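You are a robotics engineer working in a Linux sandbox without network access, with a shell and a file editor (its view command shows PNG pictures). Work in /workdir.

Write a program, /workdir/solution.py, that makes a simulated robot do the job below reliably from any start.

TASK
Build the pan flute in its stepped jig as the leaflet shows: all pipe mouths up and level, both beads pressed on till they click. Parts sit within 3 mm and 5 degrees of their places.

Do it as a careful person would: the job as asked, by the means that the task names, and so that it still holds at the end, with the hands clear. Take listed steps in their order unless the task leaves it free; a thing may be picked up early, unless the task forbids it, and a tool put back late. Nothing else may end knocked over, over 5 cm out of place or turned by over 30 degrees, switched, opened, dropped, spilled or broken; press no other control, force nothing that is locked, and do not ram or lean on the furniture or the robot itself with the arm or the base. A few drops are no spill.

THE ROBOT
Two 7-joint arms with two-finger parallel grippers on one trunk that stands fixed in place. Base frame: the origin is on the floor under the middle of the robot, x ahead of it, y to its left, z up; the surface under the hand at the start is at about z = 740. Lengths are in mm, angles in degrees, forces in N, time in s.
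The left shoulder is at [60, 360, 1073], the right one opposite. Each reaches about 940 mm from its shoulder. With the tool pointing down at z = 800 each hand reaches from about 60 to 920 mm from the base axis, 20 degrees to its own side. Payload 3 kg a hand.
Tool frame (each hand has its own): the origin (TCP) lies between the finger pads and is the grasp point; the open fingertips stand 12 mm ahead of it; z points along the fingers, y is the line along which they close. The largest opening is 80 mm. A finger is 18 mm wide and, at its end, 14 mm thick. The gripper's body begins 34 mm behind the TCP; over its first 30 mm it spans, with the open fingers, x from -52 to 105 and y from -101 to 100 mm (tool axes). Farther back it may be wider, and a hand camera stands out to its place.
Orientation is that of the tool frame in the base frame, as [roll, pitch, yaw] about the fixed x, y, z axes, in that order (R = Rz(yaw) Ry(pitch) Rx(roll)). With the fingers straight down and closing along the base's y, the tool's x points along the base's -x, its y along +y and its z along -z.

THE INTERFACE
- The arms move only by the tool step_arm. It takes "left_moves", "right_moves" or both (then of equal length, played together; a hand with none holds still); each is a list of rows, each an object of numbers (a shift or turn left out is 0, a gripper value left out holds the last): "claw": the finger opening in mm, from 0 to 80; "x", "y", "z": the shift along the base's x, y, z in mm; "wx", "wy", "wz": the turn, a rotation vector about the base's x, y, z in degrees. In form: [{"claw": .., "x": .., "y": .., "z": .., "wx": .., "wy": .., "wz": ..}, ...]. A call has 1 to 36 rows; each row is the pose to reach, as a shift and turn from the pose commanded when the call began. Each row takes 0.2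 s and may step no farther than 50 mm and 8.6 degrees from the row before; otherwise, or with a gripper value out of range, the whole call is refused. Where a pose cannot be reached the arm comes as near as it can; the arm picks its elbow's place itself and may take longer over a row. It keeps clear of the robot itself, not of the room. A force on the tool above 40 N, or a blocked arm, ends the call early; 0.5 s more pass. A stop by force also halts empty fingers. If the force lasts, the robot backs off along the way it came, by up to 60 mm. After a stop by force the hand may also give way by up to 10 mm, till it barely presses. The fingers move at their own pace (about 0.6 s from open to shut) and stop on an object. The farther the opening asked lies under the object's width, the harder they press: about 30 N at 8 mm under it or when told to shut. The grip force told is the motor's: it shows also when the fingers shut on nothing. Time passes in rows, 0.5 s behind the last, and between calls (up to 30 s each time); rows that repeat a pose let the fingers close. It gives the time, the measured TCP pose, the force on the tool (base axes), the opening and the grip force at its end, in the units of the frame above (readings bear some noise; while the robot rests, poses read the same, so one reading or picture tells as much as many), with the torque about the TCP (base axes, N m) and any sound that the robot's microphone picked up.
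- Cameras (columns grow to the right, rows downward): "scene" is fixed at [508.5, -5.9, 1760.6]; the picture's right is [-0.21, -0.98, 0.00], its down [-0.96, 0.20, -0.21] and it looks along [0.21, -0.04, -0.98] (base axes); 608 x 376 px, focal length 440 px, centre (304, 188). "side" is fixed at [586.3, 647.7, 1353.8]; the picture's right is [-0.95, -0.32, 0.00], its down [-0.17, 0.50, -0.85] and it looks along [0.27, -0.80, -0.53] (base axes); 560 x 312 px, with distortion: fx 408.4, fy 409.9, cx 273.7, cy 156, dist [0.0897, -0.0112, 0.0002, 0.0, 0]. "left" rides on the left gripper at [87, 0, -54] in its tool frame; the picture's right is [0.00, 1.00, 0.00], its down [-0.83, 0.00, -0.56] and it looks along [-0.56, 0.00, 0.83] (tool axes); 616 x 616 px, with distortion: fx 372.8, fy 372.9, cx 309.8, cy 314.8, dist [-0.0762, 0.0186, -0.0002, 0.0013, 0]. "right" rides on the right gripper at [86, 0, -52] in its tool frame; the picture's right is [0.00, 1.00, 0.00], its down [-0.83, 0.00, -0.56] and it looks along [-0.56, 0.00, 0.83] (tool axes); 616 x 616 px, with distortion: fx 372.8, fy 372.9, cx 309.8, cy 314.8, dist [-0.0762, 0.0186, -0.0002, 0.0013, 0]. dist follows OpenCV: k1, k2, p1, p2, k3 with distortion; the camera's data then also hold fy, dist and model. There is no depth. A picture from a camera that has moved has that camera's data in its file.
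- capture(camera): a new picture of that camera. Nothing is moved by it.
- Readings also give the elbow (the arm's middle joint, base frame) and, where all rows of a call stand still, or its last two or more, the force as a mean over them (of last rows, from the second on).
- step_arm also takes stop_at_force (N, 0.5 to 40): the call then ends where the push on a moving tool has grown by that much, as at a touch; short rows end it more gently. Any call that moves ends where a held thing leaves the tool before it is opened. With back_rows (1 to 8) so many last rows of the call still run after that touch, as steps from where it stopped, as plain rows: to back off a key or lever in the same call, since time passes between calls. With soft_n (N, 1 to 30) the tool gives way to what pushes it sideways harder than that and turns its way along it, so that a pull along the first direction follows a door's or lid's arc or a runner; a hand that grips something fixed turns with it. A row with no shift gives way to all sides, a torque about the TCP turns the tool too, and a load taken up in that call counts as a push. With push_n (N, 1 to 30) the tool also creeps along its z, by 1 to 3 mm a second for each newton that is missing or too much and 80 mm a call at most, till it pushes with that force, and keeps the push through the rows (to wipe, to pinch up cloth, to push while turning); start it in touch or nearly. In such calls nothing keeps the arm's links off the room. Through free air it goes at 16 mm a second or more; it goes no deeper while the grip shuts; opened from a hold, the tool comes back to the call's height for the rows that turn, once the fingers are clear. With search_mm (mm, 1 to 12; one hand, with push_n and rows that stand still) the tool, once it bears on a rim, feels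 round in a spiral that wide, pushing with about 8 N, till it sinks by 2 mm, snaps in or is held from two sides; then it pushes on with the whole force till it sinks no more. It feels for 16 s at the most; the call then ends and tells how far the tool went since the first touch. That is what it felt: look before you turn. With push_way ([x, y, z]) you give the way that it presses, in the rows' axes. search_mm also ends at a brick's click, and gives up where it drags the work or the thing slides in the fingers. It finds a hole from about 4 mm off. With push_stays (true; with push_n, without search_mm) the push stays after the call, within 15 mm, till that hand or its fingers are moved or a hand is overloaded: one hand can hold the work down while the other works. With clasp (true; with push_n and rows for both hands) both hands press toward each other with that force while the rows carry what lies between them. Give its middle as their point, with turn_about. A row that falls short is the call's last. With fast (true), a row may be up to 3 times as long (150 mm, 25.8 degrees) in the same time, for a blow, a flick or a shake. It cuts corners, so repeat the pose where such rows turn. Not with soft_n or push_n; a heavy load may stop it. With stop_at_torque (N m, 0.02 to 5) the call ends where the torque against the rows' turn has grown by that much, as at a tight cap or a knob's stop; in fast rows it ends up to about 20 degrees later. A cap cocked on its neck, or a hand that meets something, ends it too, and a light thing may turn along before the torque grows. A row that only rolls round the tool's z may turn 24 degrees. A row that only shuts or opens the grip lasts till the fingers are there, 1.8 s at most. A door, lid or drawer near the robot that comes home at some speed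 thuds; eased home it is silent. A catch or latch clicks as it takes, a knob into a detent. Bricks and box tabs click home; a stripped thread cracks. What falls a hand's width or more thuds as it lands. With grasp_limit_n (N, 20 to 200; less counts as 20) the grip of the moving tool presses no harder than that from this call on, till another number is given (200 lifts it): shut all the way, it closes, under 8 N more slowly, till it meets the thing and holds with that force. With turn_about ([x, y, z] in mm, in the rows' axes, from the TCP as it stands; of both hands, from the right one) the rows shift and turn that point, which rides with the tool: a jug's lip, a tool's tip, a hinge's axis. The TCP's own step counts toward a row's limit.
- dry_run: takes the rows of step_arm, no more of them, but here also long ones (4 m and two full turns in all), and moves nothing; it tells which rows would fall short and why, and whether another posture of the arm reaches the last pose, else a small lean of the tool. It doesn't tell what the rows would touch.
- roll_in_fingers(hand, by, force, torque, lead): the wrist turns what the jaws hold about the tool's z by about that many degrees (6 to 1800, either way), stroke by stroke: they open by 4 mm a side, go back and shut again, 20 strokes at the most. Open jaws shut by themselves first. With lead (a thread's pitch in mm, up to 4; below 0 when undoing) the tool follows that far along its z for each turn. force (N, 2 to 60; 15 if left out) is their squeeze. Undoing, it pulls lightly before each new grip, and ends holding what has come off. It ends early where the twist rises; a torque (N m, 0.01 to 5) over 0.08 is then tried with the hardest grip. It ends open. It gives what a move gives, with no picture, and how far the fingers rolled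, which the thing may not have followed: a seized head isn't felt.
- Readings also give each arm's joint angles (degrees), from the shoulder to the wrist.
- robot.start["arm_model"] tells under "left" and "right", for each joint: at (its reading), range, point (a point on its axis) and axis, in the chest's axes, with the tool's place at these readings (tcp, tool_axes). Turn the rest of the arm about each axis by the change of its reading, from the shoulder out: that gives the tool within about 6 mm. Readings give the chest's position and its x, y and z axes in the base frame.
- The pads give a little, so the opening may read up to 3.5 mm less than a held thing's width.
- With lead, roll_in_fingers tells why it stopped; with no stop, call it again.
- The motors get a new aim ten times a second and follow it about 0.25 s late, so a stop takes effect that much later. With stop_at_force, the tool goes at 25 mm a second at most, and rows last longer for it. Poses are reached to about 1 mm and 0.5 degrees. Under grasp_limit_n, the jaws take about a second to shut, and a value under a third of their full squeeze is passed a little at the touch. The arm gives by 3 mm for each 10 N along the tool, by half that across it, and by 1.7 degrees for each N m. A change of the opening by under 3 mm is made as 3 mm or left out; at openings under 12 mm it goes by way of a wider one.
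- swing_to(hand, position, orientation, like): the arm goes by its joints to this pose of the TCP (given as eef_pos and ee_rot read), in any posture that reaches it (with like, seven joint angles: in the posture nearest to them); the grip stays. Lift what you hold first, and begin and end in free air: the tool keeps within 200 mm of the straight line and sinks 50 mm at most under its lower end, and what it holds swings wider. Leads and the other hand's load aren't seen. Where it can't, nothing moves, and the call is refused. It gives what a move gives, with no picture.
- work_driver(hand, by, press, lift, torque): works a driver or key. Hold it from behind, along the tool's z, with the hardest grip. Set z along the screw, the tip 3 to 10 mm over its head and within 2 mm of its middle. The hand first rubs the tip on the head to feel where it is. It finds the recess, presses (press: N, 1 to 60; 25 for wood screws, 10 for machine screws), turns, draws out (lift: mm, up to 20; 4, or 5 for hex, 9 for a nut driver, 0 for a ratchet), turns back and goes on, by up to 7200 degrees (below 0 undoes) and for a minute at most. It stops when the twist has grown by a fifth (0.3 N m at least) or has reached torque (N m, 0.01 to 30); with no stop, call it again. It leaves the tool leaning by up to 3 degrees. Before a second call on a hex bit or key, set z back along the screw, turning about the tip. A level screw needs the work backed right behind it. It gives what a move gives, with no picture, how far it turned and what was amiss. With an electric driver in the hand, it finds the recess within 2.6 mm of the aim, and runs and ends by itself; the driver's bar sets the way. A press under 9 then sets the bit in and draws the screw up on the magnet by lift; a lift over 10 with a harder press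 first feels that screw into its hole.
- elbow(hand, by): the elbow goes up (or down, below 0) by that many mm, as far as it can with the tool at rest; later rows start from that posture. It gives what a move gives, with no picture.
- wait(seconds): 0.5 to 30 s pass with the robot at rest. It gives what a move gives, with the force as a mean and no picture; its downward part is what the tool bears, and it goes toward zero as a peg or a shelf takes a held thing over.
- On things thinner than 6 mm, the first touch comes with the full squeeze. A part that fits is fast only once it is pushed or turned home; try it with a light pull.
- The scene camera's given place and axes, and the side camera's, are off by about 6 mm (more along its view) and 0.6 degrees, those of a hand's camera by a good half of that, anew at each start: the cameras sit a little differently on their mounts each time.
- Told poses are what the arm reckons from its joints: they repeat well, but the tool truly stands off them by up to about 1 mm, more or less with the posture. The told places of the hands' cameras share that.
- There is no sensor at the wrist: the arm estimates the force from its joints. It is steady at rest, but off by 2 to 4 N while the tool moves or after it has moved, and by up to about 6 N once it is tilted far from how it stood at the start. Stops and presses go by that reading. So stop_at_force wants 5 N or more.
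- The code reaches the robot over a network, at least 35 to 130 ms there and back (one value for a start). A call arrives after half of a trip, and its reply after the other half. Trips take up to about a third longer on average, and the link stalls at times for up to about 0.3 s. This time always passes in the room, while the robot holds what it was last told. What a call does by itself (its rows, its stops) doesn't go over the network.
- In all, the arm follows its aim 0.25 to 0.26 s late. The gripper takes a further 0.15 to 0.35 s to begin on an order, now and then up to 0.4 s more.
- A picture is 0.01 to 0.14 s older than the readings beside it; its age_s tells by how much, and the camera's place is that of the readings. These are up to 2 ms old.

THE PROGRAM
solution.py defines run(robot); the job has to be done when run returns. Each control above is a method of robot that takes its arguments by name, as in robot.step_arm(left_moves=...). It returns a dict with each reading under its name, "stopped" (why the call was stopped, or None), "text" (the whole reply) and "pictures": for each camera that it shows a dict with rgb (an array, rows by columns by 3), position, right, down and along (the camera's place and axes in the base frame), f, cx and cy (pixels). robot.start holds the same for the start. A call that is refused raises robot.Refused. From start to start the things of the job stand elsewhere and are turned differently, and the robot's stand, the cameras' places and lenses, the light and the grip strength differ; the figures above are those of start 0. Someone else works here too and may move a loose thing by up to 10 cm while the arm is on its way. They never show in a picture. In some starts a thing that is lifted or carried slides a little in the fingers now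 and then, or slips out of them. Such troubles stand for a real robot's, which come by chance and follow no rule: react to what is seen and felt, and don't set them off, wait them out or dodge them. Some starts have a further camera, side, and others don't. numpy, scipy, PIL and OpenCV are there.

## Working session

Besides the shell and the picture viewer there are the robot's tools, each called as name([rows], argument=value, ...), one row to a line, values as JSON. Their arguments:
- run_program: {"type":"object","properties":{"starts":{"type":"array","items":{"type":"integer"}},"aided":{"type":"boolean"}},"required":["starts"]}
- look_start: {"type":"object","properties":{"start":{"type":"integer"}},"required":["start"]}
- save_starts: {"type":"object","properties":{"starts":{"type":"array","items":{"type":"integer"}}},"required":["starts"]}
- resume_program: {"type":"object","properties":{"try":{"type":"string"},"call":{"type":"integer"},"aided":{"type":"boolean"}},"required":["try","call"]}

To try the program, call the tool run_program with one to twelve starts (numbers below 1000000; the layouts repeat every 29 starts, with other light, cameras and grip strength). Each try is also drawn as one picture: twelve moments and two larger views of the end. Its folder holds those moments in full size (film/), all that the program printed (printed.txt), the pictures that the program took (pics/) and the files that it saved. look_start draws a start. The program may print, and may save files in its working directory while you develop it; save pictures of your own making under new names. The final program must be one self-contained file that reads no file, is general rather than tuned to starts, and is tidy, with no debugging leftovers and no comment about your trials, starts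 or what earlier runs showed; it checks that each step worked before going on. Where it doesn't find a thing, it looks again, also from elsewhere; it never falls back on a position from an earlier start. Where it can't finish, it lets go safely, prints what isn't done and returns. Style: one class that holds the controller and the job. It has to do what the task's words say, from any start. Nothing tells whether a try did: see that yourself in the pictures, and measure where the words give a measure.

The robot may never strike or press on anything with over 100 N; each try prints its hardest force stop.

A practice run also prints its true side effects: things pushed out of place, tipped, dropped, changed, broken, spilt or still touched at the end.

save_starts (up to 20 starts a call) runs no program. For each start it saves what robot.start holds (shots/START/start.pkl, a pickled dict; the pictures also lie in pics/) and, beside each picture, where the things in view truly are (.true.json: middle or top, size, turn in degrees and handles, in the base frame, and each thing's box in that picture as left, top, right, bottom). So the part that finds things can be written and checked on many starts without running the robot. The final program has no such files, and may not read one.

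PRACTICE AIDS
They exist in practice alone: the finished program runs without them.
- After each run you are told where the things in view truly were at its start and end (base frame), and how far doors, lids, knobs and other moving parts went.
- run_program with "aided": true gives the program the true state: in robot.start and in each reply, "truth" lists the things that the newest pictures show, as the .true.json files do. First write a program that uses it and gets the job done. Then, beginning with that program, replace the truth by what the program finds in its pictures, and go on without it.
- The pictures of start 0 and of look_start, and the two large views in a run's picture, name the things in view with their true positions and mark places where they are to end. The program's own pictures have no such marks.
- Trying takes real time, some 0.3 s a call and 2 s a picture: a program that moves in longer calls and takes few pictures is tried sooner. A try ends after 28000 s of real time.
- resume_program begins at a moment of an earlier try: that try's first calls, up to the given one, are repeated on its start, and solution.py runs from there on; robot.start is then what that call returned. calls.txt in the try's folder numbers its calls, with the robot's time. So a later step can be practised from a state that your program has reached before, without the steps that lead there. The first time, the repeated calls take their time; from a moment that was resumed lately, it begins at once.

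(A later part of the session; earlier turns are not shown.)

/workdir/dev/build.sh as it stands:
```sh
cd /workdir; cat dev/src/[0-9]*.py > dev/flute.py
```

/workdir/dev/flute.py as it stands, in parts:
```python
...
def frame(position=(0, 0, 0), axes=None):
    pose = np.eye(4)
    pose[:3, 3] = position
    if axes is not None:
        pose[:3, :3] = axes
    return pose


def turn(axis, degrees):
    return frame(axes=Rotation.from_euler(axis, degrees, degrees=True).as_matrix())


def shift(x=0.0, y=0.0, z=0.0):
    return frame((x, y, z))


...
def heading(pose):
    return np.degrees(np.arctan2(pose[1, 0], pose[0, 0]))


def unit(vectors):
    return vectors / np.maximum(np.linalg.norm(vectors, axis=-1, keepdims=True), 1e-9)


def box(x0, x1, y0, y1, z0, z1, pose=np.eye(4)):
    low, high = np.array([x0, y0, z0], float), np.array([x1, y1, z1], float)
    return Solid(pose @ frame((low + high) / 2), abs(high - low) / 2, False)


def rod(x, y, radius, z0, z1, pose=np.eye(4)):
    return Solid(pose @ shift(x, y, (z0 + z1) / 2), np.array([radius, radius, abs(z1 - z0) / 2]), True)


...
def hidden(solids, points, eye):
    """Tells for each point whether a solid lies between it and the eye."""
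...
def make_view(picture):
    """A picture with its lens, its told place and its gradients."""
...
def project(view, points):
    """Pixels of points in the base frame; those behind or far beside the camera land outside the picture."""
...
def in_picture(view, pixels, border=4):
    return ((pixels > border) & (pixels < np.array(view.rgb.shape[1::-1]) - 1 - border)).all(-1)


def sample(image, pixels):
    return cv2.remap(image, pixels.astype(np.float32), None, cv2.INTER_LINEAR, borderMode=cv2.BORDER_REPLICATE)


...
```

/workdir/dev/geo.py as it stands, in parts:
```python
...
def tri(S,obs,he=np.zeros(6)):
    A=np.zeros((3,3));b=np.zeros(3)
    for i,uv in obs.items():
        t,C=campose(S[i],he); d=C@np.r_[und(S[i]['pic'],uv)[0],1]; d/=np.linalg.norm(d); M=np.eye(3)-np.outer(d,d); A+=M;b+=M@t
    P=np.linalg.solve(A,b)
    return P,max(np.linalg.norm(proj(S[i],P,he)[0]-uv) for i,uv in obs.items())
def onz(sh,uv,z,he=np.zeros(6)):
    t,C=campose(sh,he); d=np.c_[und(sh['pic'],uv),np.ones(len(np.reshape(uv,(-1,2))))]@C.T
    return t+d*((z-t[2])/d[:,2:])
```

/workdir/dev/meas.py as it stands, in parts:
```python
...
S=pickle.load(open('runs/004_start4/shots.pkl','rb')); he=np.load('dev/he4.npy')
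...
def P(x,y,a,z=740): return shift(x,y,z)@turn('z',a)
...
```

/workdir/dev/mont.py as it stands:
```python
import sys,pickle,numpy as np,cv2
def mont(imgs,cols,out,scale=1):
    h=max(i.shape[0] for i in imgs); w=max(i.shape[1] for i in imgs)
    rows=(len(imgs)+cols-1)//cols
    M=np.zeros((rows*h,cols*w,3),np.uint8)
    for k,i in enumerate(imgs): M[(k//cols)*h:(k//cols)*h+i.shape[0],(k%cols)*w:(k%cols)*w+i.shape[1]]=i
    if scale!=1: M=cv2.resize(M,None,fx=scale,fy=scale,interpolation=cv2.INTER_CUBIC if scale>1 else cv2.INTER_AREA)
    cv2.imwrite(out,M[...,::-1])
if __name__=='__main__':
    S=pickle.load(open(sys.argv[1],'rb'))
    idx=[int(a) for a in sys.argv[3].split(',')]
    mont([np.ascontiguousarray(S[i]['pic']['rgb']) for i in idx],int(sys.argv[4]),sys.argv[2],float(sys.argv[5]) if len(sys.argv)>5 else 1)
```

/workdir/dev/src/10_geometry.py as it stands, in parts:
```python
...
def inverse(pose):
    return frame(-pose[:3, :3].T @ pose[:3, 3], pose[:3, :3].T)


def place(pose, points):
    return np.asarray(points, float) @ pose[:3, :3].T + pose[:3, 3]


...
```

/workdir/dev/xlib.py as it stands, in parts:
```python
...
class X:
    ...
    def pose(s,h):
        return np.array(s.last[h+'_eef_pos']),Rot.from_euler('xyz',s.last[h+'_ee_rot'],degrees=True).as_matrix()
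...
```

View /workdir/v/a.png

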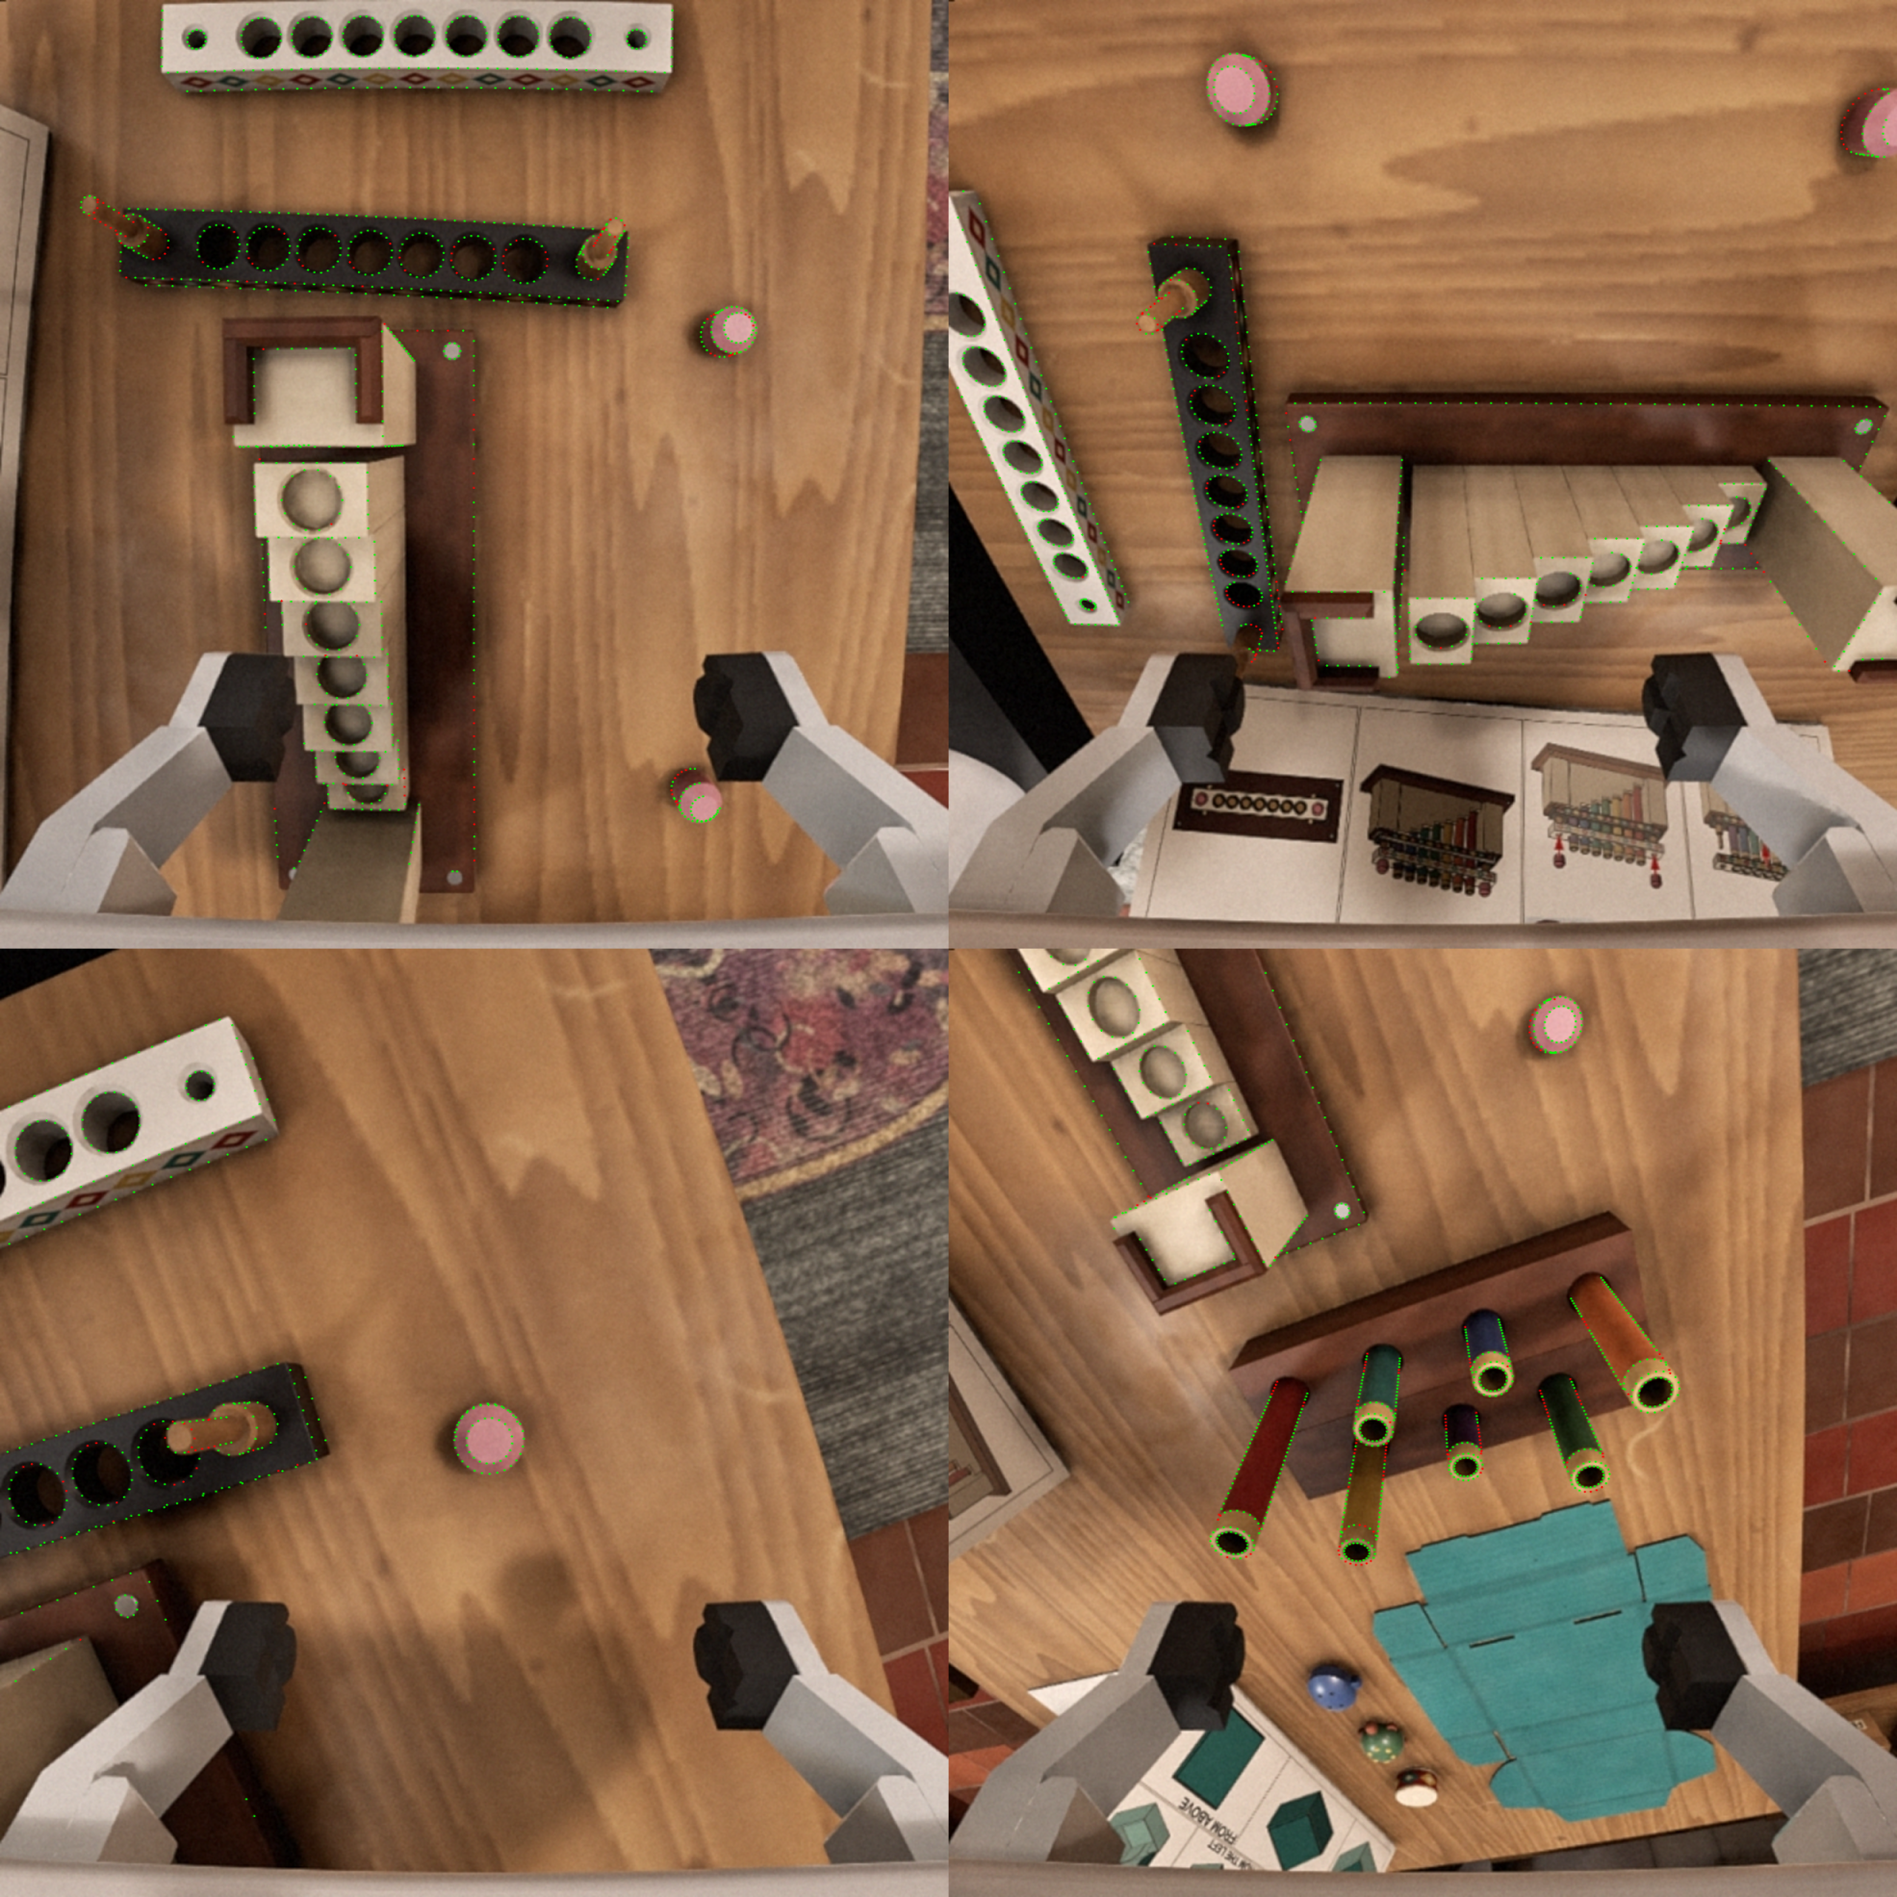

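```bash
cd /workdir; cat > dev/meas2.py <<'E'
import sys;sys.path.insert(0,'dev')
from meas import *
import geo
def T(n,o): P,e=geo.tri(S,o,he);print(n,P.round(1),round(e,1))
k=616/966
# rack corners in view 14, 9, 4
print(geo.onz(S[14],[((1253-966)*k,(1394-966)*k),((1660-966)*k,(1251-966)*k),((1333-966)*k,(1526-966)*k),((1692-966)*k,(1395-966)*k)],770,he).round(1))
print(geo.onz(S[14],[((1268-966)*k,(1363-966)*k),((1640-966)*k,(1234-966)*k)],740,he).round(1))
T('rack top',{14:((1660-966)*k,(1251-966)*k),9:(459,55)})
# leaflet
f=lambda x,y:(615-(x/1.4),615-(y/1.4))
g=lambda x,y:(615-((x-862)/1.4),615-(y/1.4))
Tl=inverse(P(495,-327,172))
for n,o in [('2 cell tl',{0:f(441,181),1:g(946,188)}),('5/6 bottom',{0:f(410,632),1:g(949,627)}),('6/7 bottom',{0:f(581,651),1:g(1102,651)}),('7/8 top',{0:f(789,448),1:g(1287,446)})]:
    Q,e=geo.tri(S,o,he);print(n,place(Tl,Q).round(1),e)
print('foot',place(Tl,geo.onz(S[0],[f(238,621)],740,he)),place(Tl,geo.onz(S[1],[g(1466,709)],740,he)))
for i,uv in [(0,f(256,123))]: print('top',place(Tl,geo.onz(S[i],[uv],1005,he)))
E
python3 dev/meas2.py
python3 - <<'E'
import sys;sys.path.insert(0,'/workdir/dev')
import pickle,numpy as np
from mont import mont
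ims=[]
for s in (1,7,10,12,21,25,17,26):
    st=pickle.load(open(f'/workdir/shots/{s}/start.pkl','rb')); ims.append(st['pictures']['left' if s not in(1,12,17) else 'right']['rgb'])
mont(ims,4,'/workdir/v/a.png',.75)
E
```

```text
[[ 678.  -109.   770. ]
 [ 677.9   89.1  770. ]
 [ 767.4 -110.   770. ]
 [ 752.7   92.8  770. ]]
[[ 675.5 -108.1  740. ]
 [ 677.6   88.8  740. ]]
rack top [676.6  87.5 776.9] 2.8
2 cell tl [-99.2  32.7 238.3] 0.33409711853125407
5/6 bottom [-99.  -94.1  11.7] 0.5626109546425769
6/7 bottom [  2.2 -93.1  12. ] 0.44901802372766453
7/8 top [102.  -26.7 123.4] 0.7957025079184806
foot [[-210.72691166  -95.51325066    0.        ]] [[212.56186083 -91.96948354   0.        ]]
top [[-208.09971762   49.3108673   265.        ]]
```

View /workdir/v/a.png

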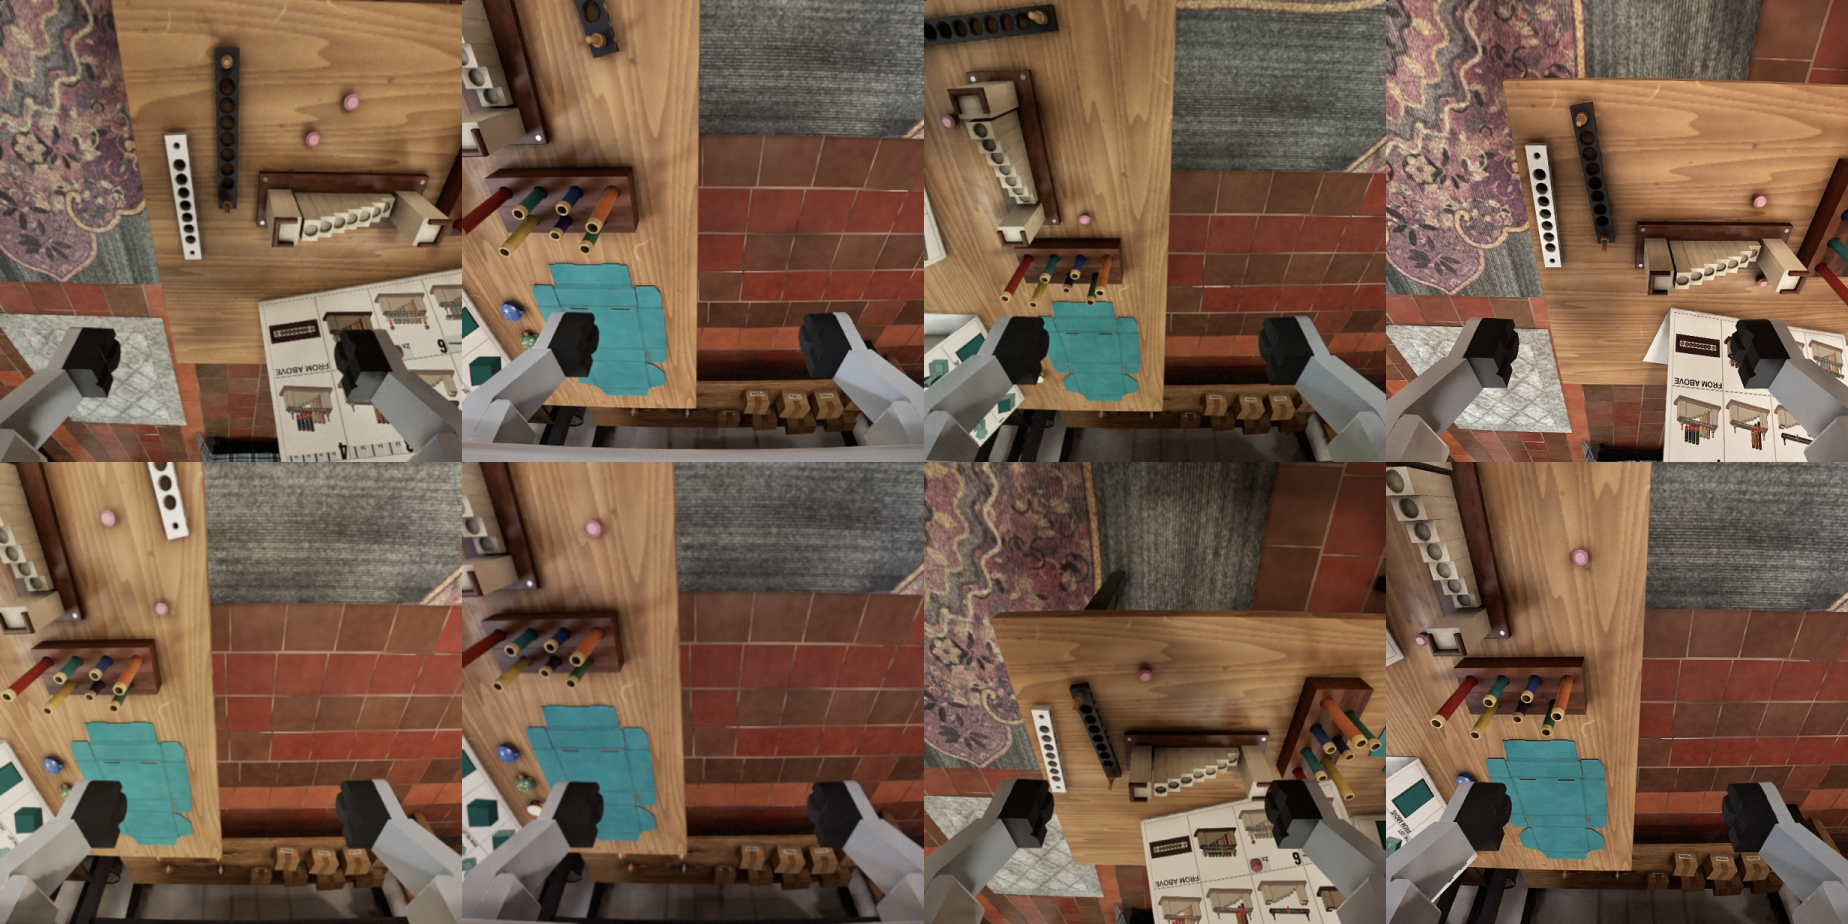

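```bash
cd /workdir; mkdir -p dev/old; cp dev/flute.py dev/old/flute_param.py; cat > dev/src/20_shapes.py <<'E'
# ---------------------------------------------------------------- the shapes of the things
# A shape has solids, edge samples, flanks (upright round walls) and marks (points of known colour).
# An edge sample is a row of: point, tangent, a step into free air, and a direction with the least
# cosine between it and the line of sight at which the edge shows.

def line(start, end, out, facing=UP, least=-2.0, spacing=4.0):
    start, end = np.array(start, float), np.array(end, float)
    count = max(2, int(np.linalg.norm(end - start) / spacing))
    points = start + ((np.arange(count) + 0.7) / (count + 0.4))[:, None] * (end - start)
    return np.c_[points, np.tile(np.r_[unit(end - start), 0.6 * np.array(out), facing, least], (count, 1))]


def rectangle(x0, x1, y0, y1, z, rise=1, spacing=4.0):
    return np.concatenate([line((x0, y, z), (x1, y, z), (0, s, rise), spacing=spacing) for y, s in ((y0, -1), (y1, 1))]
                          + [line((x, y0, z), (x, y1, z), (s, 0, rise), spacing=spacing) for x, s in ((x0, -1), (x1, 1))])


def circle(x, y, z, radius, step=(0.6, 0.6), facing=(0, 1), least=-2.0, count=20):
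    """step and facing are given as (outward, upward)."""
    angle = (np.arange(count) + 0.5) * 2 * np.pi / count
    out = np.c_[np.cos(angle), np.sin(angle), np.zeros(count)]
    return np.c_[(x, y, z) + radius * out, np.cross(UP, out), step[0] * out + step[1] * UP,
                 unit(facing[0] * out + facing[1] * UP), np.full(count, least)]


def bore(x, z, radius, chamfer, up=1, count=20):
    """The rim of a chamfered hole: the chamfer's inner edge, or its outer one where that hides it."""
    return np.r_[circle(x, 0, z - up * chamfer, radius, (0, up * (chamfer + 0.5)), (-1, up), 0.05, count),
                 circle(x, 0, z, radius + chamfer, (0, up * 0.5), (1, -up), 0.05, count)]


def spots(xs, ys, zs):
    return np.array([(x, y, z) for x in xs for y in ys for z in zs], float)


def ring(radius, z, count=8):
    return circle(0, 0, z, radius, count=count)[:, :3]


def make_shape(solids, edges, marks, flanks=(), spacing=3.0):
    return SimpleNamespace(solids=solids, edges=np.concatenate(edges), marks=marks, flanks=flanks, spacing=spacing)


def jig_shape():
    """x runs from the longest pipe to the shortest; the origin is on the table."""
    solids = [box(-124, 124, -44.5, 44.5, 0, 12)]
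    edges = [rectangle(-124, 124, -44.5, 44.5, 12, spacing=6)]
    for x, length in zip(HOLES, PIPE_LENGTHS):
        top = STEP_TOP - length
        solids.append(box(x - 10.5, x + 10.5, -16, 16, 12, top))
        edges += [rectangle(x - 10.5, x + 10.5, -16, 16, top), bore(x, top, 8.65, 0.9, count=14)]
    for s in (-1, 1):
        solids += [box(s * 78, s * 111.7, -20.8, 20.8, 12, POST), box(s * 104.5, s * 111.7, -20.8, 20.8, POST, POST + 5)]
        edges += [line((s * 78, -20.8, POST), (s * 78, 20.8, POST), (-s, 0, 1)),
                  line((s * 111.7, -20.8, POST), (s * 111.7, 20.8, POST), (s, 0, 0)),
                  line((s * 104.5, -14.6, POST), (s * 104.5, 14.6, POST), (-s, 0, 1)),
                  line((s * 104.5, -14.6, POST + 5), (s * 104.5, 14.6, POST + 5), (-s, 0, 1), (s, 0, 0), 0.05)]
        for t in (-1, 1):
            solids.append(box(s * 84.5, s * 104.5, t * 14.6, t * 20.8, POST, POST + 5))
            edges += [line((s * 78, t * 20.8, POST), (s * 111.7, t * 20.8, POST), (0, t, 0)),
                      line((s * 84.5, t * 14.6, POST), (s * 104.5, t * 14.6, POST), (0, -t, 1)),
                      line((s * 84.5, t * 14.6, POST + 5), (s * 104.5, t * 14.6, POST + 5), (0, -t, 1), (0, t, 0), 0.05),
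                      circle(s * 116, t * 36, 12.5, 3.3, count=10)]
            edges += [line((s * x, t * 20.8, 12), (s * x, t * 20.8, POST), (s * o, t, 0), spacing=6)
                      for x, o in ((78, -1), (111.7, 1))]
    steps = np.concatenate([spots([x], (-12, 12), [STEP_TOP - n]) for x, n in zip(HOLES, PIPE_LENGTHS)])
    rim = np.linspace(-110, 110, 9)
    marks = [('maple', 1.0, steps), ('maple', 0.6, spots((-95, -84, 84, 95), (-8, 8), [POST])),
             ('walnut', 1.0, spots(rim, (-38, 38), [12])),
             ('walnut', 0.4, np.r_[spots((-108, 108), (-12, 0, 12), [POST + 5]), spots((-95, 95), (-18, 18), [POST + 5])]),
             ('walnut', -0.5, np.r_[spots(rim, (-60, 60), [0]), spots((-138, 138), (-30, 0, 30), [0])])]
    return make_shape(solids, edges, marks)


def bar_shape(pegged):
    solids = [box(-104, 104, -14, 14, 0, BAR)]
    edges = [rectangle(-104, 104, -14, 14, BAR), rectangle(-104, 104, -14, 14, 0, -1, 6)]
    edges += [bore(x, z, 8.6, 1.4, up) for x in HOLES for z, up in ((BAR, 1), (0, -1))]
    flanks = []
    for x in PEGS:
        if pegged:
            solids += [rod(x, 0, 6.4, BAR, COLLAR), rod(x, 0, 3.1, COLLAR, PIN)]
            flanks += [(x, 0, 6.4, BAR, COLLAR), (x, 0, 3.1, COLLAR, PIN)]
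            edges += [circle(x, 0, COLLAR, 6.4, count=14), circle(x, 0, BAR, 6.4, count=14), circle(x, 0, PIN, 3.1, count=10)]
        else:
            edges += [bore(x, z, 4.0, 1.3, up, 14) for z, up in ((BAR, 1), (0, -1))]
    colour, along = 'ebony' if pegged else 'ivory', np.linspace(-94.5, 94.5, 10)
    marks = [(colour, 1.0, np.r_[spots(along, (-10, 10), [BAR]), spots((-100, 100), [0], [BAR])]),
             (colour, -0.6, spots(along, (-27, 27), [7])), (colour, -0.4, spots((-117, 117), (-8, 0, 8), [7]))]
    if pegged:
        marks += [(colour, -0.3, spots(PEGS, [0], [COLLAR - 4])), (colour, 0.4, spots(HOLES, [0], [BAR]))]
    else:
        marks += [(colour, -0.6, spots(HOLES, [0], [BAR]))]
    return make_shape(solids, edges, marks, flanks)


def pipe_shape(length, colour):
    edges = [circle(0, 0, length, 7.7), circle(0, 0, length, 5.35, (0, 0.6)), circle(0, 0, length - 8.5, 8, (0.6, 0)),
             circle(0, 0, 0, 8, (0.6, 0))]
    marks = [(colour, 1.0, spots([0], [0], np.linspace(length - 38, length - 20, 4))),
             ('cane', 0.6, ring(6.5, length)), ('cane', -0.6, spots([0], [0], [length]))]
    return make_shape([rod(0, 0, 8, 0, length)], edges, marks, [(0, 0, 8, 0, length - 8.5)])


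def bead_shape():
    edges = [circle(0, 0, BEAD, 6.05), circle(0, 0, 12.7, 9.45, count=28), circle(0, 0, 1.5, 9.45, (0.6, -0.6), count=28)]
    marks = [('pink', 1.0, np.r_[ring(5, 14, 6), [(0, 0, 14)]]), ('pink', -1.0, ring(18, 10, 10))]
    return make_shape([rod(0, 0, 9.45, 1.5, 12.7), rod(0, 0, 6, 0, BEAD)], edges, marks, [(0, 0, 9.45, 1.5, 12.7)], 2.0)


def rack_shape():
    edges = [rectangle(-98, 98, -44, 44, RACK, spacing=6), rectangle(-98, 98, -44, 44, 0, 0, 6)]
    along = np.linspace(-90, 90, 8)
    marks = [('walnut', 1.0, spots(along, (-37, -12, 12, 37), [RACK])),
             ('table', 0.6, spots(along, (-64, 64), [10])), ('table', 0.3, spots((-118, 118), (-30, 0, 30), [10]))]
    return make_shape([box(-98, 98, -44, 44, 0, RACK)], edges, marks)


def leaflet_shape():
    """A tent whose printed face leans back toward +y."""
    face = shift(0, -98, 0) @ turn('x', -29)
    corners = place(face, [(-210, 0, 0), (210, 0, 0), (210, 0, 303), (-210, 0, 303)])
    edges = [line(a, b, (0, -4, 4), spacing=10) for a, b in zip(corners, np.roll(corners, 1, 0))]
    across = np.linspace(-195, 195, 9)
    marks = [('paper', 1.0, place(face, spots(across, [0], (12, 40, 120, 220)))),
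             ('table', 0.6, spots(across, [-114], [0])),
             ('paper', -0.4, place(face, spots((-226, 226), [0], (12, 40, 120))))]
    solids = [box(-210, 210, 0, 40, 0, 303, face), box(-210, 210, 0, 96, 0, 150), box(-210, 210, 45, 96, 0, 265)]
    return make_shape(solids, edges, marks)


def hand_solids(gap):
    """The two fingers, then the gripper's body and what rides on it, in the tool frame."""
    solids = []
    for s in (-1, 1):
        g = gap / 2
        solids += [box(-9, 9, s * g, s * (g + 14.5), -7, 12), box(-10, 10, s * (g + 6), s * (g + 21), -15, -7),
                   box(-11, 11, s * (g + 10), s * (g + 27.5), -34, -15)]
    return solids + [box(-21, 21, -101, 101, -60, -34), box(-29, 29, -104, 104, -104, -60), box(-52, -28, -18, 18, -83, -45),
                     box(-14, 14, -18, 18, -13, 13, shift(88, 0, -66) @ turn('y', -34)), box(20, 85, -8, 8, -100, -72),
                     rod(0, 0, 90, -150, -108), rod(0, 0, 55, -290, -150)]


E
cat > dev/src/00_head.py <<'E'
"""Builds the pan flute in its stepped jig, in the order of the leaflet. Lengths are in mm, angles in degrees."""
from collections import namedtuple
from types import SimpleNamespace

import cv2
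import numpy as np
from scipy.optimize import least_squares
from scipy.spatial.transform import Rotation

Solid = namedtuple('Solid', 'pose half round')

TABLE = 740.0
UP = np.array([0.0, 0.0, 1.0])
PIPE_LENGTHS = (135, 120, 107, 100, 90, 80, 71)
PIPE_COLOURS = ('red', 'orange', 'yellow', 'green', 'teal', 'blue', 'purple')
HOLES = np.arange(-3, 4) * 21.0
PEGS = (-90.0, 90.0)
POST = 92.0          # the jig's posts, above the table
STEP_TOP = 161.0     # a step's top plus the length of its pipe
BAR, COLLAR, PIN, BEAD, RACK = 14.0, 28.0, 54.0, 17.0, 35.0
EDGE_NOISE = 1.0     # pixels

# Colours against the table's, as logarithms: brightness, red over green, blue over green; then their spreads.
COLOURS = {
    'table': (0, 0, 0, 0.45, 0.08, 0.08),
    'maple': (0.3, -0.2, 0.2, 0.35, 0.08, 0.1),
    'walnut': (-0.8, 0.15, 0.25, 0.35, 0.15, 0.15),
    'ebony': (-1.1, -0.25, 0.35, 0.45, 0.15, 0.15),
    'ivory': (0.55, -0.25, 0.35, 0.25, 0.08, 0.1),
    'paper': (0.4, -0.25, 0.3, 0.3, 0.08, 0.1),
    'pink': (0.25, 0.05, 0.45, 0.4, 0.12, 0.12),
    'cane': (0.15, -0.05, 0, 0.4, 0.1, 0.12),
    'red': (-0.9, 0.9, 0.3, 0.4, 0.25, 0.15),
    'orange': (-0.4, 0.4, -0.1, 0.4, 0.15, 0.15),
    'yellow': (-0.4, 0, -0.4, 0.4, 0.12, 0.15),
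    'green': (-1.1, -0.5, 0, 0.4, 0.15, 0.15),
    'teal': (-0.7, -0.8, 0.3, 0.4, 0.2, 0.15),
    'blue': (-0.8, -0.4, 0.8, 0.4, 0.15, 0.2),
    'purple': (-1.1, 0.2, 0.8, 0.4, 0.2, 0.2),
}


E
cat > dev/src/40_search.py <<'E'
# ---------------------------------------------------------------- searching pictures by colour

def log_colours(rgb):
    logs = np.log(rgb + 8.0)
    return np.stack([logs.mean(-1), logs[..., 0] - logs[..., 1], logs[..., 2] - logs[..., 1]], -1)


def tint(view):
    """The picture's colours against those of the table top in it."""
    if view.tint is None:
        colours = log_colours(cv2.GaussianBlur(view.rgb, (0, 0), 0.8))
        pixels = colours[::4, ::4].reshape(-1, 3)
        pixels = pixels[pixels[:, 0] > np.percentile(pixels[:, 0], 25)]
        wood = np.array([0.31, -0.36])
        for width in (0.12, 0.1, 0.08, 0.06, 0.05, 0.05):
            weight = np.exp(-0.5 * (((pixels[:, 1:] - wood) / width) ** 2).sum(1)) + 1e-12
            wood = weight @ pixels[:, 1:] / weight.sum()
        view.tint = (colours - np.r_[weight @ pixels[:, 0] / weight.sum(), wood]).astype(np.float32)
    return view.tint


def likeness(colours, name):
    wanted = np.array(COLOURS[name], np.float32)
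    return 1 / (1 + (((colours - wanted[:3]) / wanted[3:]) ** 2).sum(-1) / 6) ** 2


def search(views, marks, centre, radius, yaws, cell=3.0, others=(), base=TABLE, count=1):
    """Slides the marks over the table around the centre. Gives the best places as (score up to 1, pose)."""
    extent = int(max(np.hypot(*points[:, :2].T).max() for _, _, points in marks) / cell) + 2
    size = 2 * int(radius / cell) + 1
    line_of_cells = (np.arange(size + 2 * extent) - size // 2 - extent) * cell
    ground = np.stack(np.meshgrid(line_of_cells + centre[0], line_of_cells + centre[1], indexing='ij'), -1)
    layers = {}
    for z in {round(z) for _, _, points in marks for z in points[:, 2]}:
        cells = np.concatenate([ground, np.full(ground.shape[:2] + (1,), base + z)], -1)
        names = {name for name, _, points in marks if (points[:, 2].round() == z).any()}
        sums, seen_by = dict.fromkeys(names, 0.0), 0.0
        for view in views:
            pixels = project(view, cells)
            seen = in_picture(view, pixels, 1)
            seen[seen] = ~hidden(list(others) + view.solids, cells[seen], view.pose[:3, 3])
            colours, seen_by = sample(tint(view), pixels), seen_by + seen
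            for name in names:
                sums[name] = sums[name] + seen * likeness(colours, name)
        for name in names:
            layers[name, z] = np.where(seen_by > 0, sums[name] / np.maximum(seen_by, 1), 0.25).astype(np.float32)
    best, best_yaw = np.full((size, size), -9.0, np.float32), np.zeros((size, size))
    for yaw in yaws:
        score = np.zeros((size, size), np.float32)
        for name, weight, points in marks:
            for (i, j), z in zip(np.rint(place(turn('z', yaw), points)[:, :2] / cell).astype(int) + extent, points[:, 2]):
                score += np.float32(weight / len(points)) * layers[name, round(z)][i:i + size, j:j + size]
        best_yaw[score > best] = yaw
        best = np.maximum(best, score)
    best /= sum(weight for _, weight, _ in marks if weight > 0)
    places, inner = [], ground[extent:extent + size, extent:extent + size]
    for _ in range(count):
        at = np.unravel_index(best.argmax(), best.shape)
        places.append((float(best[at]), shift(*inner[at], base) @ turn('z', best_yaw[at])))
        best[np.linalg.norm(inner - inner[at], axis=-1) < max(16, 0.7 * extent * cell)] = -9
    return places


E
sh dev/build.sh
cat > dev/tl.py <<'E'
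import json,glob,pickle,sys,numpy as np
def truth(s):
    th={}
    for f in glob.glob(f'/workdir/shots/{s}/pics/*.true.json'):
        for t in json.load(open(f))['things']:
            th[(t['name'],tuple(t.get('centre',[])))]=t
    return list(th.values())
def start(s): return pickle.load(open(f'/workdir/shots/{s}/start.pkl','rb'))
E
cat > dev/t_search.py <<'E'
import sys;sys.path.insert(0,'dev')
from flute import *; from tl import *; import time
J,PB,UB,BD,RK,LF=jig_shape(),bar_shape(1),bar_shape(0),bead_shape(),rack_shape(),leaflet_shape()
out={}; cols={}
for s in range(29):
    st=start(s); th=truth(s); v=make_view(st['pictures']['scene']); t=time.time()
    o=[];res={}
    for n,sh,yaws,cnt in [('jig',J,range(0,360,6),1),('rack',RK,range(0,180,6),1),('leaf',LF,range(0,360,6),3),('pegged',PB,range(0,180,4),1),('upper',UB,range(0,180,4),1),('bead',BD,[0],2)]:
        r=search([v],sh.marks,(650,0),600,yaws,8 if n=='leaf' else 3 if n=='bead' else 4,count=cnt+1)
        tr=[np.array(t['centre'][:2]) for t in th if n in t['name']]
        txt=n[:3]
        for sc,T in r:
            e=min([np.linalg.norm(T[:2,3]-p) for p in tr],default=-1)
            txt+=f' {sc:.2f}'+(f'/{e:.0f}' if e>=0 else '')
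        if n in('jig',): txt+=f' @{r[0][1][:2,3].round()} {heading(r[0][1]):.0f}'
        res[n]=r; o.append(txt)
        for name,w,p in sh.marks:
            if w>0 and (not tr or min(np.linalg.norm(r[0][1][:2,3]-q) for q in tr)<30): cols.setdefault(name,[]).append(np.median(sample(tint(v),project(v,place(r[0][1],p))[None])[0],0))
    out[s]=res
    print(s,' | '.join(o),round(time.time()-t,1))
for n,c in cols.items(): print(n,np.median(c,0).round(2),np.std(c,0).round(2))
pickle.dump(out,open('dev/found.pkl','wb'))
E
python3 dev/t_search.py
```

```text
0 jig 0.70 0.53 @[ 766. -104.] -90 | rac 0.73 0.61 | lea 0.70 0.61 0.57 0.53 | peg 0.41/225 0.36/48 | upp 0.78/23 0.35/85 | bea 0.68/18 0.66/19 0.40/676 0.7
1 jig 0.61 0.49 @[766. -40.] -90 | rac 0.74 0.58 | lea 0.74 0.63 0.57 0.55 | peg 0.44/2 0.39/229 | upp 0.63/4 0.31/466 | bea 0.76/2 0.74/2 0.49/523 0.7
2 jig 0.64 0.49 @[ 762. -136.] -90 | rac 0.67 0.57 | lea 0.77 0.62 0.60 0.57 | peg 0.39/853 0.38/653 | upp 0.80/5 0.27/91 | bea 0.64/5 0.49/4 0.34/356 0.7
3 jig 0.60 0.50 @[774. -12.] -90 | rac 0.73 0.59 | lea 0.67 0.56 0.55 0.52 | peg 0.43/464 0.40/22 | upp 0.80/23 0.52/85 | bea 0.75/22 0.70/26 0.42/485 0.7
4 jig 0.67 0.51 @[514. -64.] 180 | rac 0.76 0.61 | lea 0.66/8 0.59/502 0.59/253 0.58/551 | peg 0.45/452 0.44/620 | upp 0.81/1 0.35/92 | bea 0.68/4 0.63/1 0.42/326 0.6
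5 jig 0.58 0.50 @[506. -72.] 180 | rac 0.77 0.60 | lea 0.69/13 0.59/256 0.53/182 0.52/542 | peg 0.48/372 0.45/488 | upp 0.30/144 0.29/43 | bea 0.80/16 0.80/13 0.37/84 0.6
6 jig 0.67 0.56 @[766. -32.] -90 | rac 0.68 0.57 | lea 0.70 0.57 0.55 0.54 | peg 0.42/668 0.37/775 | upp 0.68/4 0.33/89 | bea 0.68/6 0.65/6 0.30/453 0.6
7 jig 0.70 0.55 @[522.  44.] 180 | rac 0.63 0.55 | lea 0.68/466 0.61/14 0.57/292 0.52/204 | peg 0.43/566 0.41/488 | upp 0.49/11 0.38/78 | bea 0.78/10 0.67/9 0.41/328 0.6
8 jig 0.65 0.57 @[766. -84.] -90 | rac 0.74 0.58 | lea 0.60 0.57 0.53 0.52 | peg 0.45/645 0.43/1 | upp 0.24/6 0.24/106 | bea 0.77/1 0.75/1 0.48/493 0.7
9 jig 0.61 0.57 @[778. -92.] -90 | rac 0.69 0.58 | lea 0.70 0.56 0.55 0.55 | peg 0.40/15 0.39/270 | upp 0.52/81 0.24/11 | bea 0.75/14 0.69/10 0.44/350 0.6
10 jig 0.54 0.54 @[518.  32.] 180 | rac 0.74 0.60 | lea 0.67/606 0.67/119 0.57/406 0.53/621 | peg 0.47/503 0.44/304 | upp 0.59/5 0.27/88 | bea 0.68/4 0.50/5 0.47/247 0.7
11 jig 0.60 0.53 @[826. -40.] -90 | rac 0.67 0.56 | lea 0.67 0.63 0.60 0.56 | peg 0.40/278 0.37/436 | upp 0.53/9 0.27/80 | bea 0.63/13 0.62/11 0.41/576 0.6
12 jig 0.62 0.47 @[834. -56.] -90 | rac 0.75 0.60 | lea 0.78 0.61 0.58 0.57 | peg 0.39/316 0.37/429 | upp 0.59/27 0.32/106 | bea 0.71/27 0.66/26 0.45/456 0.7
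13 jig 0.61 0.47 @[ 826. -132.] -90 | rac 0.75 0.59 | lea 0.73 0.58 0.56 0.54 | peg 0.42/402 0.41/478 | upp 0.83/12 0.32/100 | bea 0.77/13 0.68/14 0.46/199 0.7
14 jig 0.57 0.53 @[514. -60.] 180 | rac 0.75 0.59 | lea 0.63/5 0.54/615 0.53/185 0.53/189 | peg 0.39/530 0.37/253 | upp 0.89/4 0.37/88 | bea 0.63/9 0.44/5 0.33/245 0.6
15 jig 0.63 0.52 @[506. -68.] 180 | rac 0.77 0.59 | lea 0.68/12 0.60/195 0.55/508 0.54/175 | peg 0.53/543 0.47/449 | upp 0.43/12 0.30/90 | bea 0.72/12 0.69/10 0.51/171 0.6
16 jig 0.63 0.50 @[ 766. -136.] -90 | rac 0.67 0.56 | lea 0.68 0.58 0.57 0.52 | peg 0.38/291 0.37/355 | upp 0.38/89 0.33/3 | bea 0.61/4 0.60/2 0.39/550 0.6
17 jig 0.61 0.49 @[ 778. -144.] -90 | rac 0.71 0.59 | lea 0.75 0.57 0.55 0.54 | peg 0.39/406 0.37/14 | upp 0.85/16 0.26/105 | bea 0.72/9 0.67/13 0.42/311 0.6
18 jig 0.69 0.48 @[818. -36.] -90 | rac 0.72 0.61 | lea 0.81 0.61 0.54 0.53 | peg 0.37/480 0.35/352 | upp 0.90/2 0.36/256 | bea 0.79/2 0.65/3 0.57/520 0.6
19 jig 0.62 0.50 @[766. -88.] -90 | rac 0.66 0.56 | lea 0.72 0.64 0.56 0.56 | peg 0.32/328 0.31/562 | upp 0.76/6 0.27/92 | bea 0.60/2 0.57/4 0.40/469 0.6
20 jig 0.62 0.57 @[766.  12.] -90 | rac 0.73 0.56 | lea 0.62 0.55 0.55 0.52 | peg 0.36/144 0.36/492 | upp 0.64/6 0.22/109 | bea 0.65/4 0.64/3 0.39/322 0.7
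21 jig 0.68 0.49 @[ 506. -156.] 180 | rac 0.71 0.60 | lea 0.59/9 0.57/553 0.50/182 0.49/605 | peg 0.43/338 0.40/238 | upp 0.57/11 0.19/207 | bea 0.58/9 0.56/9 0.36/373 0.7
22 jig 0.65 0.52 @[570.   0.] 180 | rac 0.60 0.56 | lea 0.65/99 0.62/160 0.54/243 0.50/527 | peg 0.52/530 0.46/270 | upp 0.79/15 0.36/102 | bea 0.70/18 0.69/16 0.26/430 0.7
23 jig 0.53 0.51 @[ 342. -136.] 24 | rac 0.71 0.60 | lea 0.67/640 0.64/119 0.57/457 0.53/376 | peg 0.53/537 0.44/622 | upp 0.34/69 0.21/94 | bea 0.67/7 0.61/5 0.33/476 0.7
24 jig 0.71 0.50 @[770. -88.] -90 | rac 0.73 0.59 | lea 0.77 0.59 0.59 0.55 | peg 0.42/705 0.39/1 | upp 0.85/5 0.37/93 | bea 0.74/3 0.72/2 0.34/513 0.7
25 jig 0.65 0.55 @[522. -60.] 180 | rac 0.69 0.55 | lea 0.66/135 0.64/473 0.58/47 0.53/312 | peg 0.45/92 0.42/370 | upp 0.19/129 0.17/243 | bea 0.71/10 0.52/206 0.45/193 0.7
26 jig 0.68 0.50 @[514.  36.] 180 | rac 0.76 0.59 | lea 0.57/579 0.55/594 0.53/4 0.49/307 | peg 0.47/299 0.46/357 | upp 0.80/4 0.34/88 | bea 0.82/1 0.64/2 0.41/268 0.7
27 jig 0.66 0.46 @[ 766. -176.] -90 | rac 0.73 0.56 | lea 0.74 0.60 0.58 0.54 | peg 0.35/45 0.30/235 | upp 0.78/14 0.34/88 | bea 0.74/9 0.72/10 0.41/352 0.6
28 jig 0.69 0.51 @[ 762. -124.] -90 | rac 0.71 0.59 | lea 0.67 0.57 0.55 0.54 | peg 0.41/293 0.37/325 | upp 0.73/13 0.26/102 | bea 0.71/12 0.65/11 0.48/253 0.7
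maple [ 0.37 -0.19  0.2 ] [0.1  0.01 0.01]
walnut [-0.6  0.1  0.1] [0.16 0.05 0.04]
table [-0.12  0.01  0.  ] [0.11 0.02 0.03]
paper [ 0.47 -0.22  0.28] [0.07 0.02 0.02]
ivory [ 0.59 -0.24  0.3 ] [0.07 0.02 0.01]
pink [0.31 0.03 0.36] [0.08 0.03 0.02]
ebony [-1.19 -0.08  0.21] [0.44 0.09 0.11]
```

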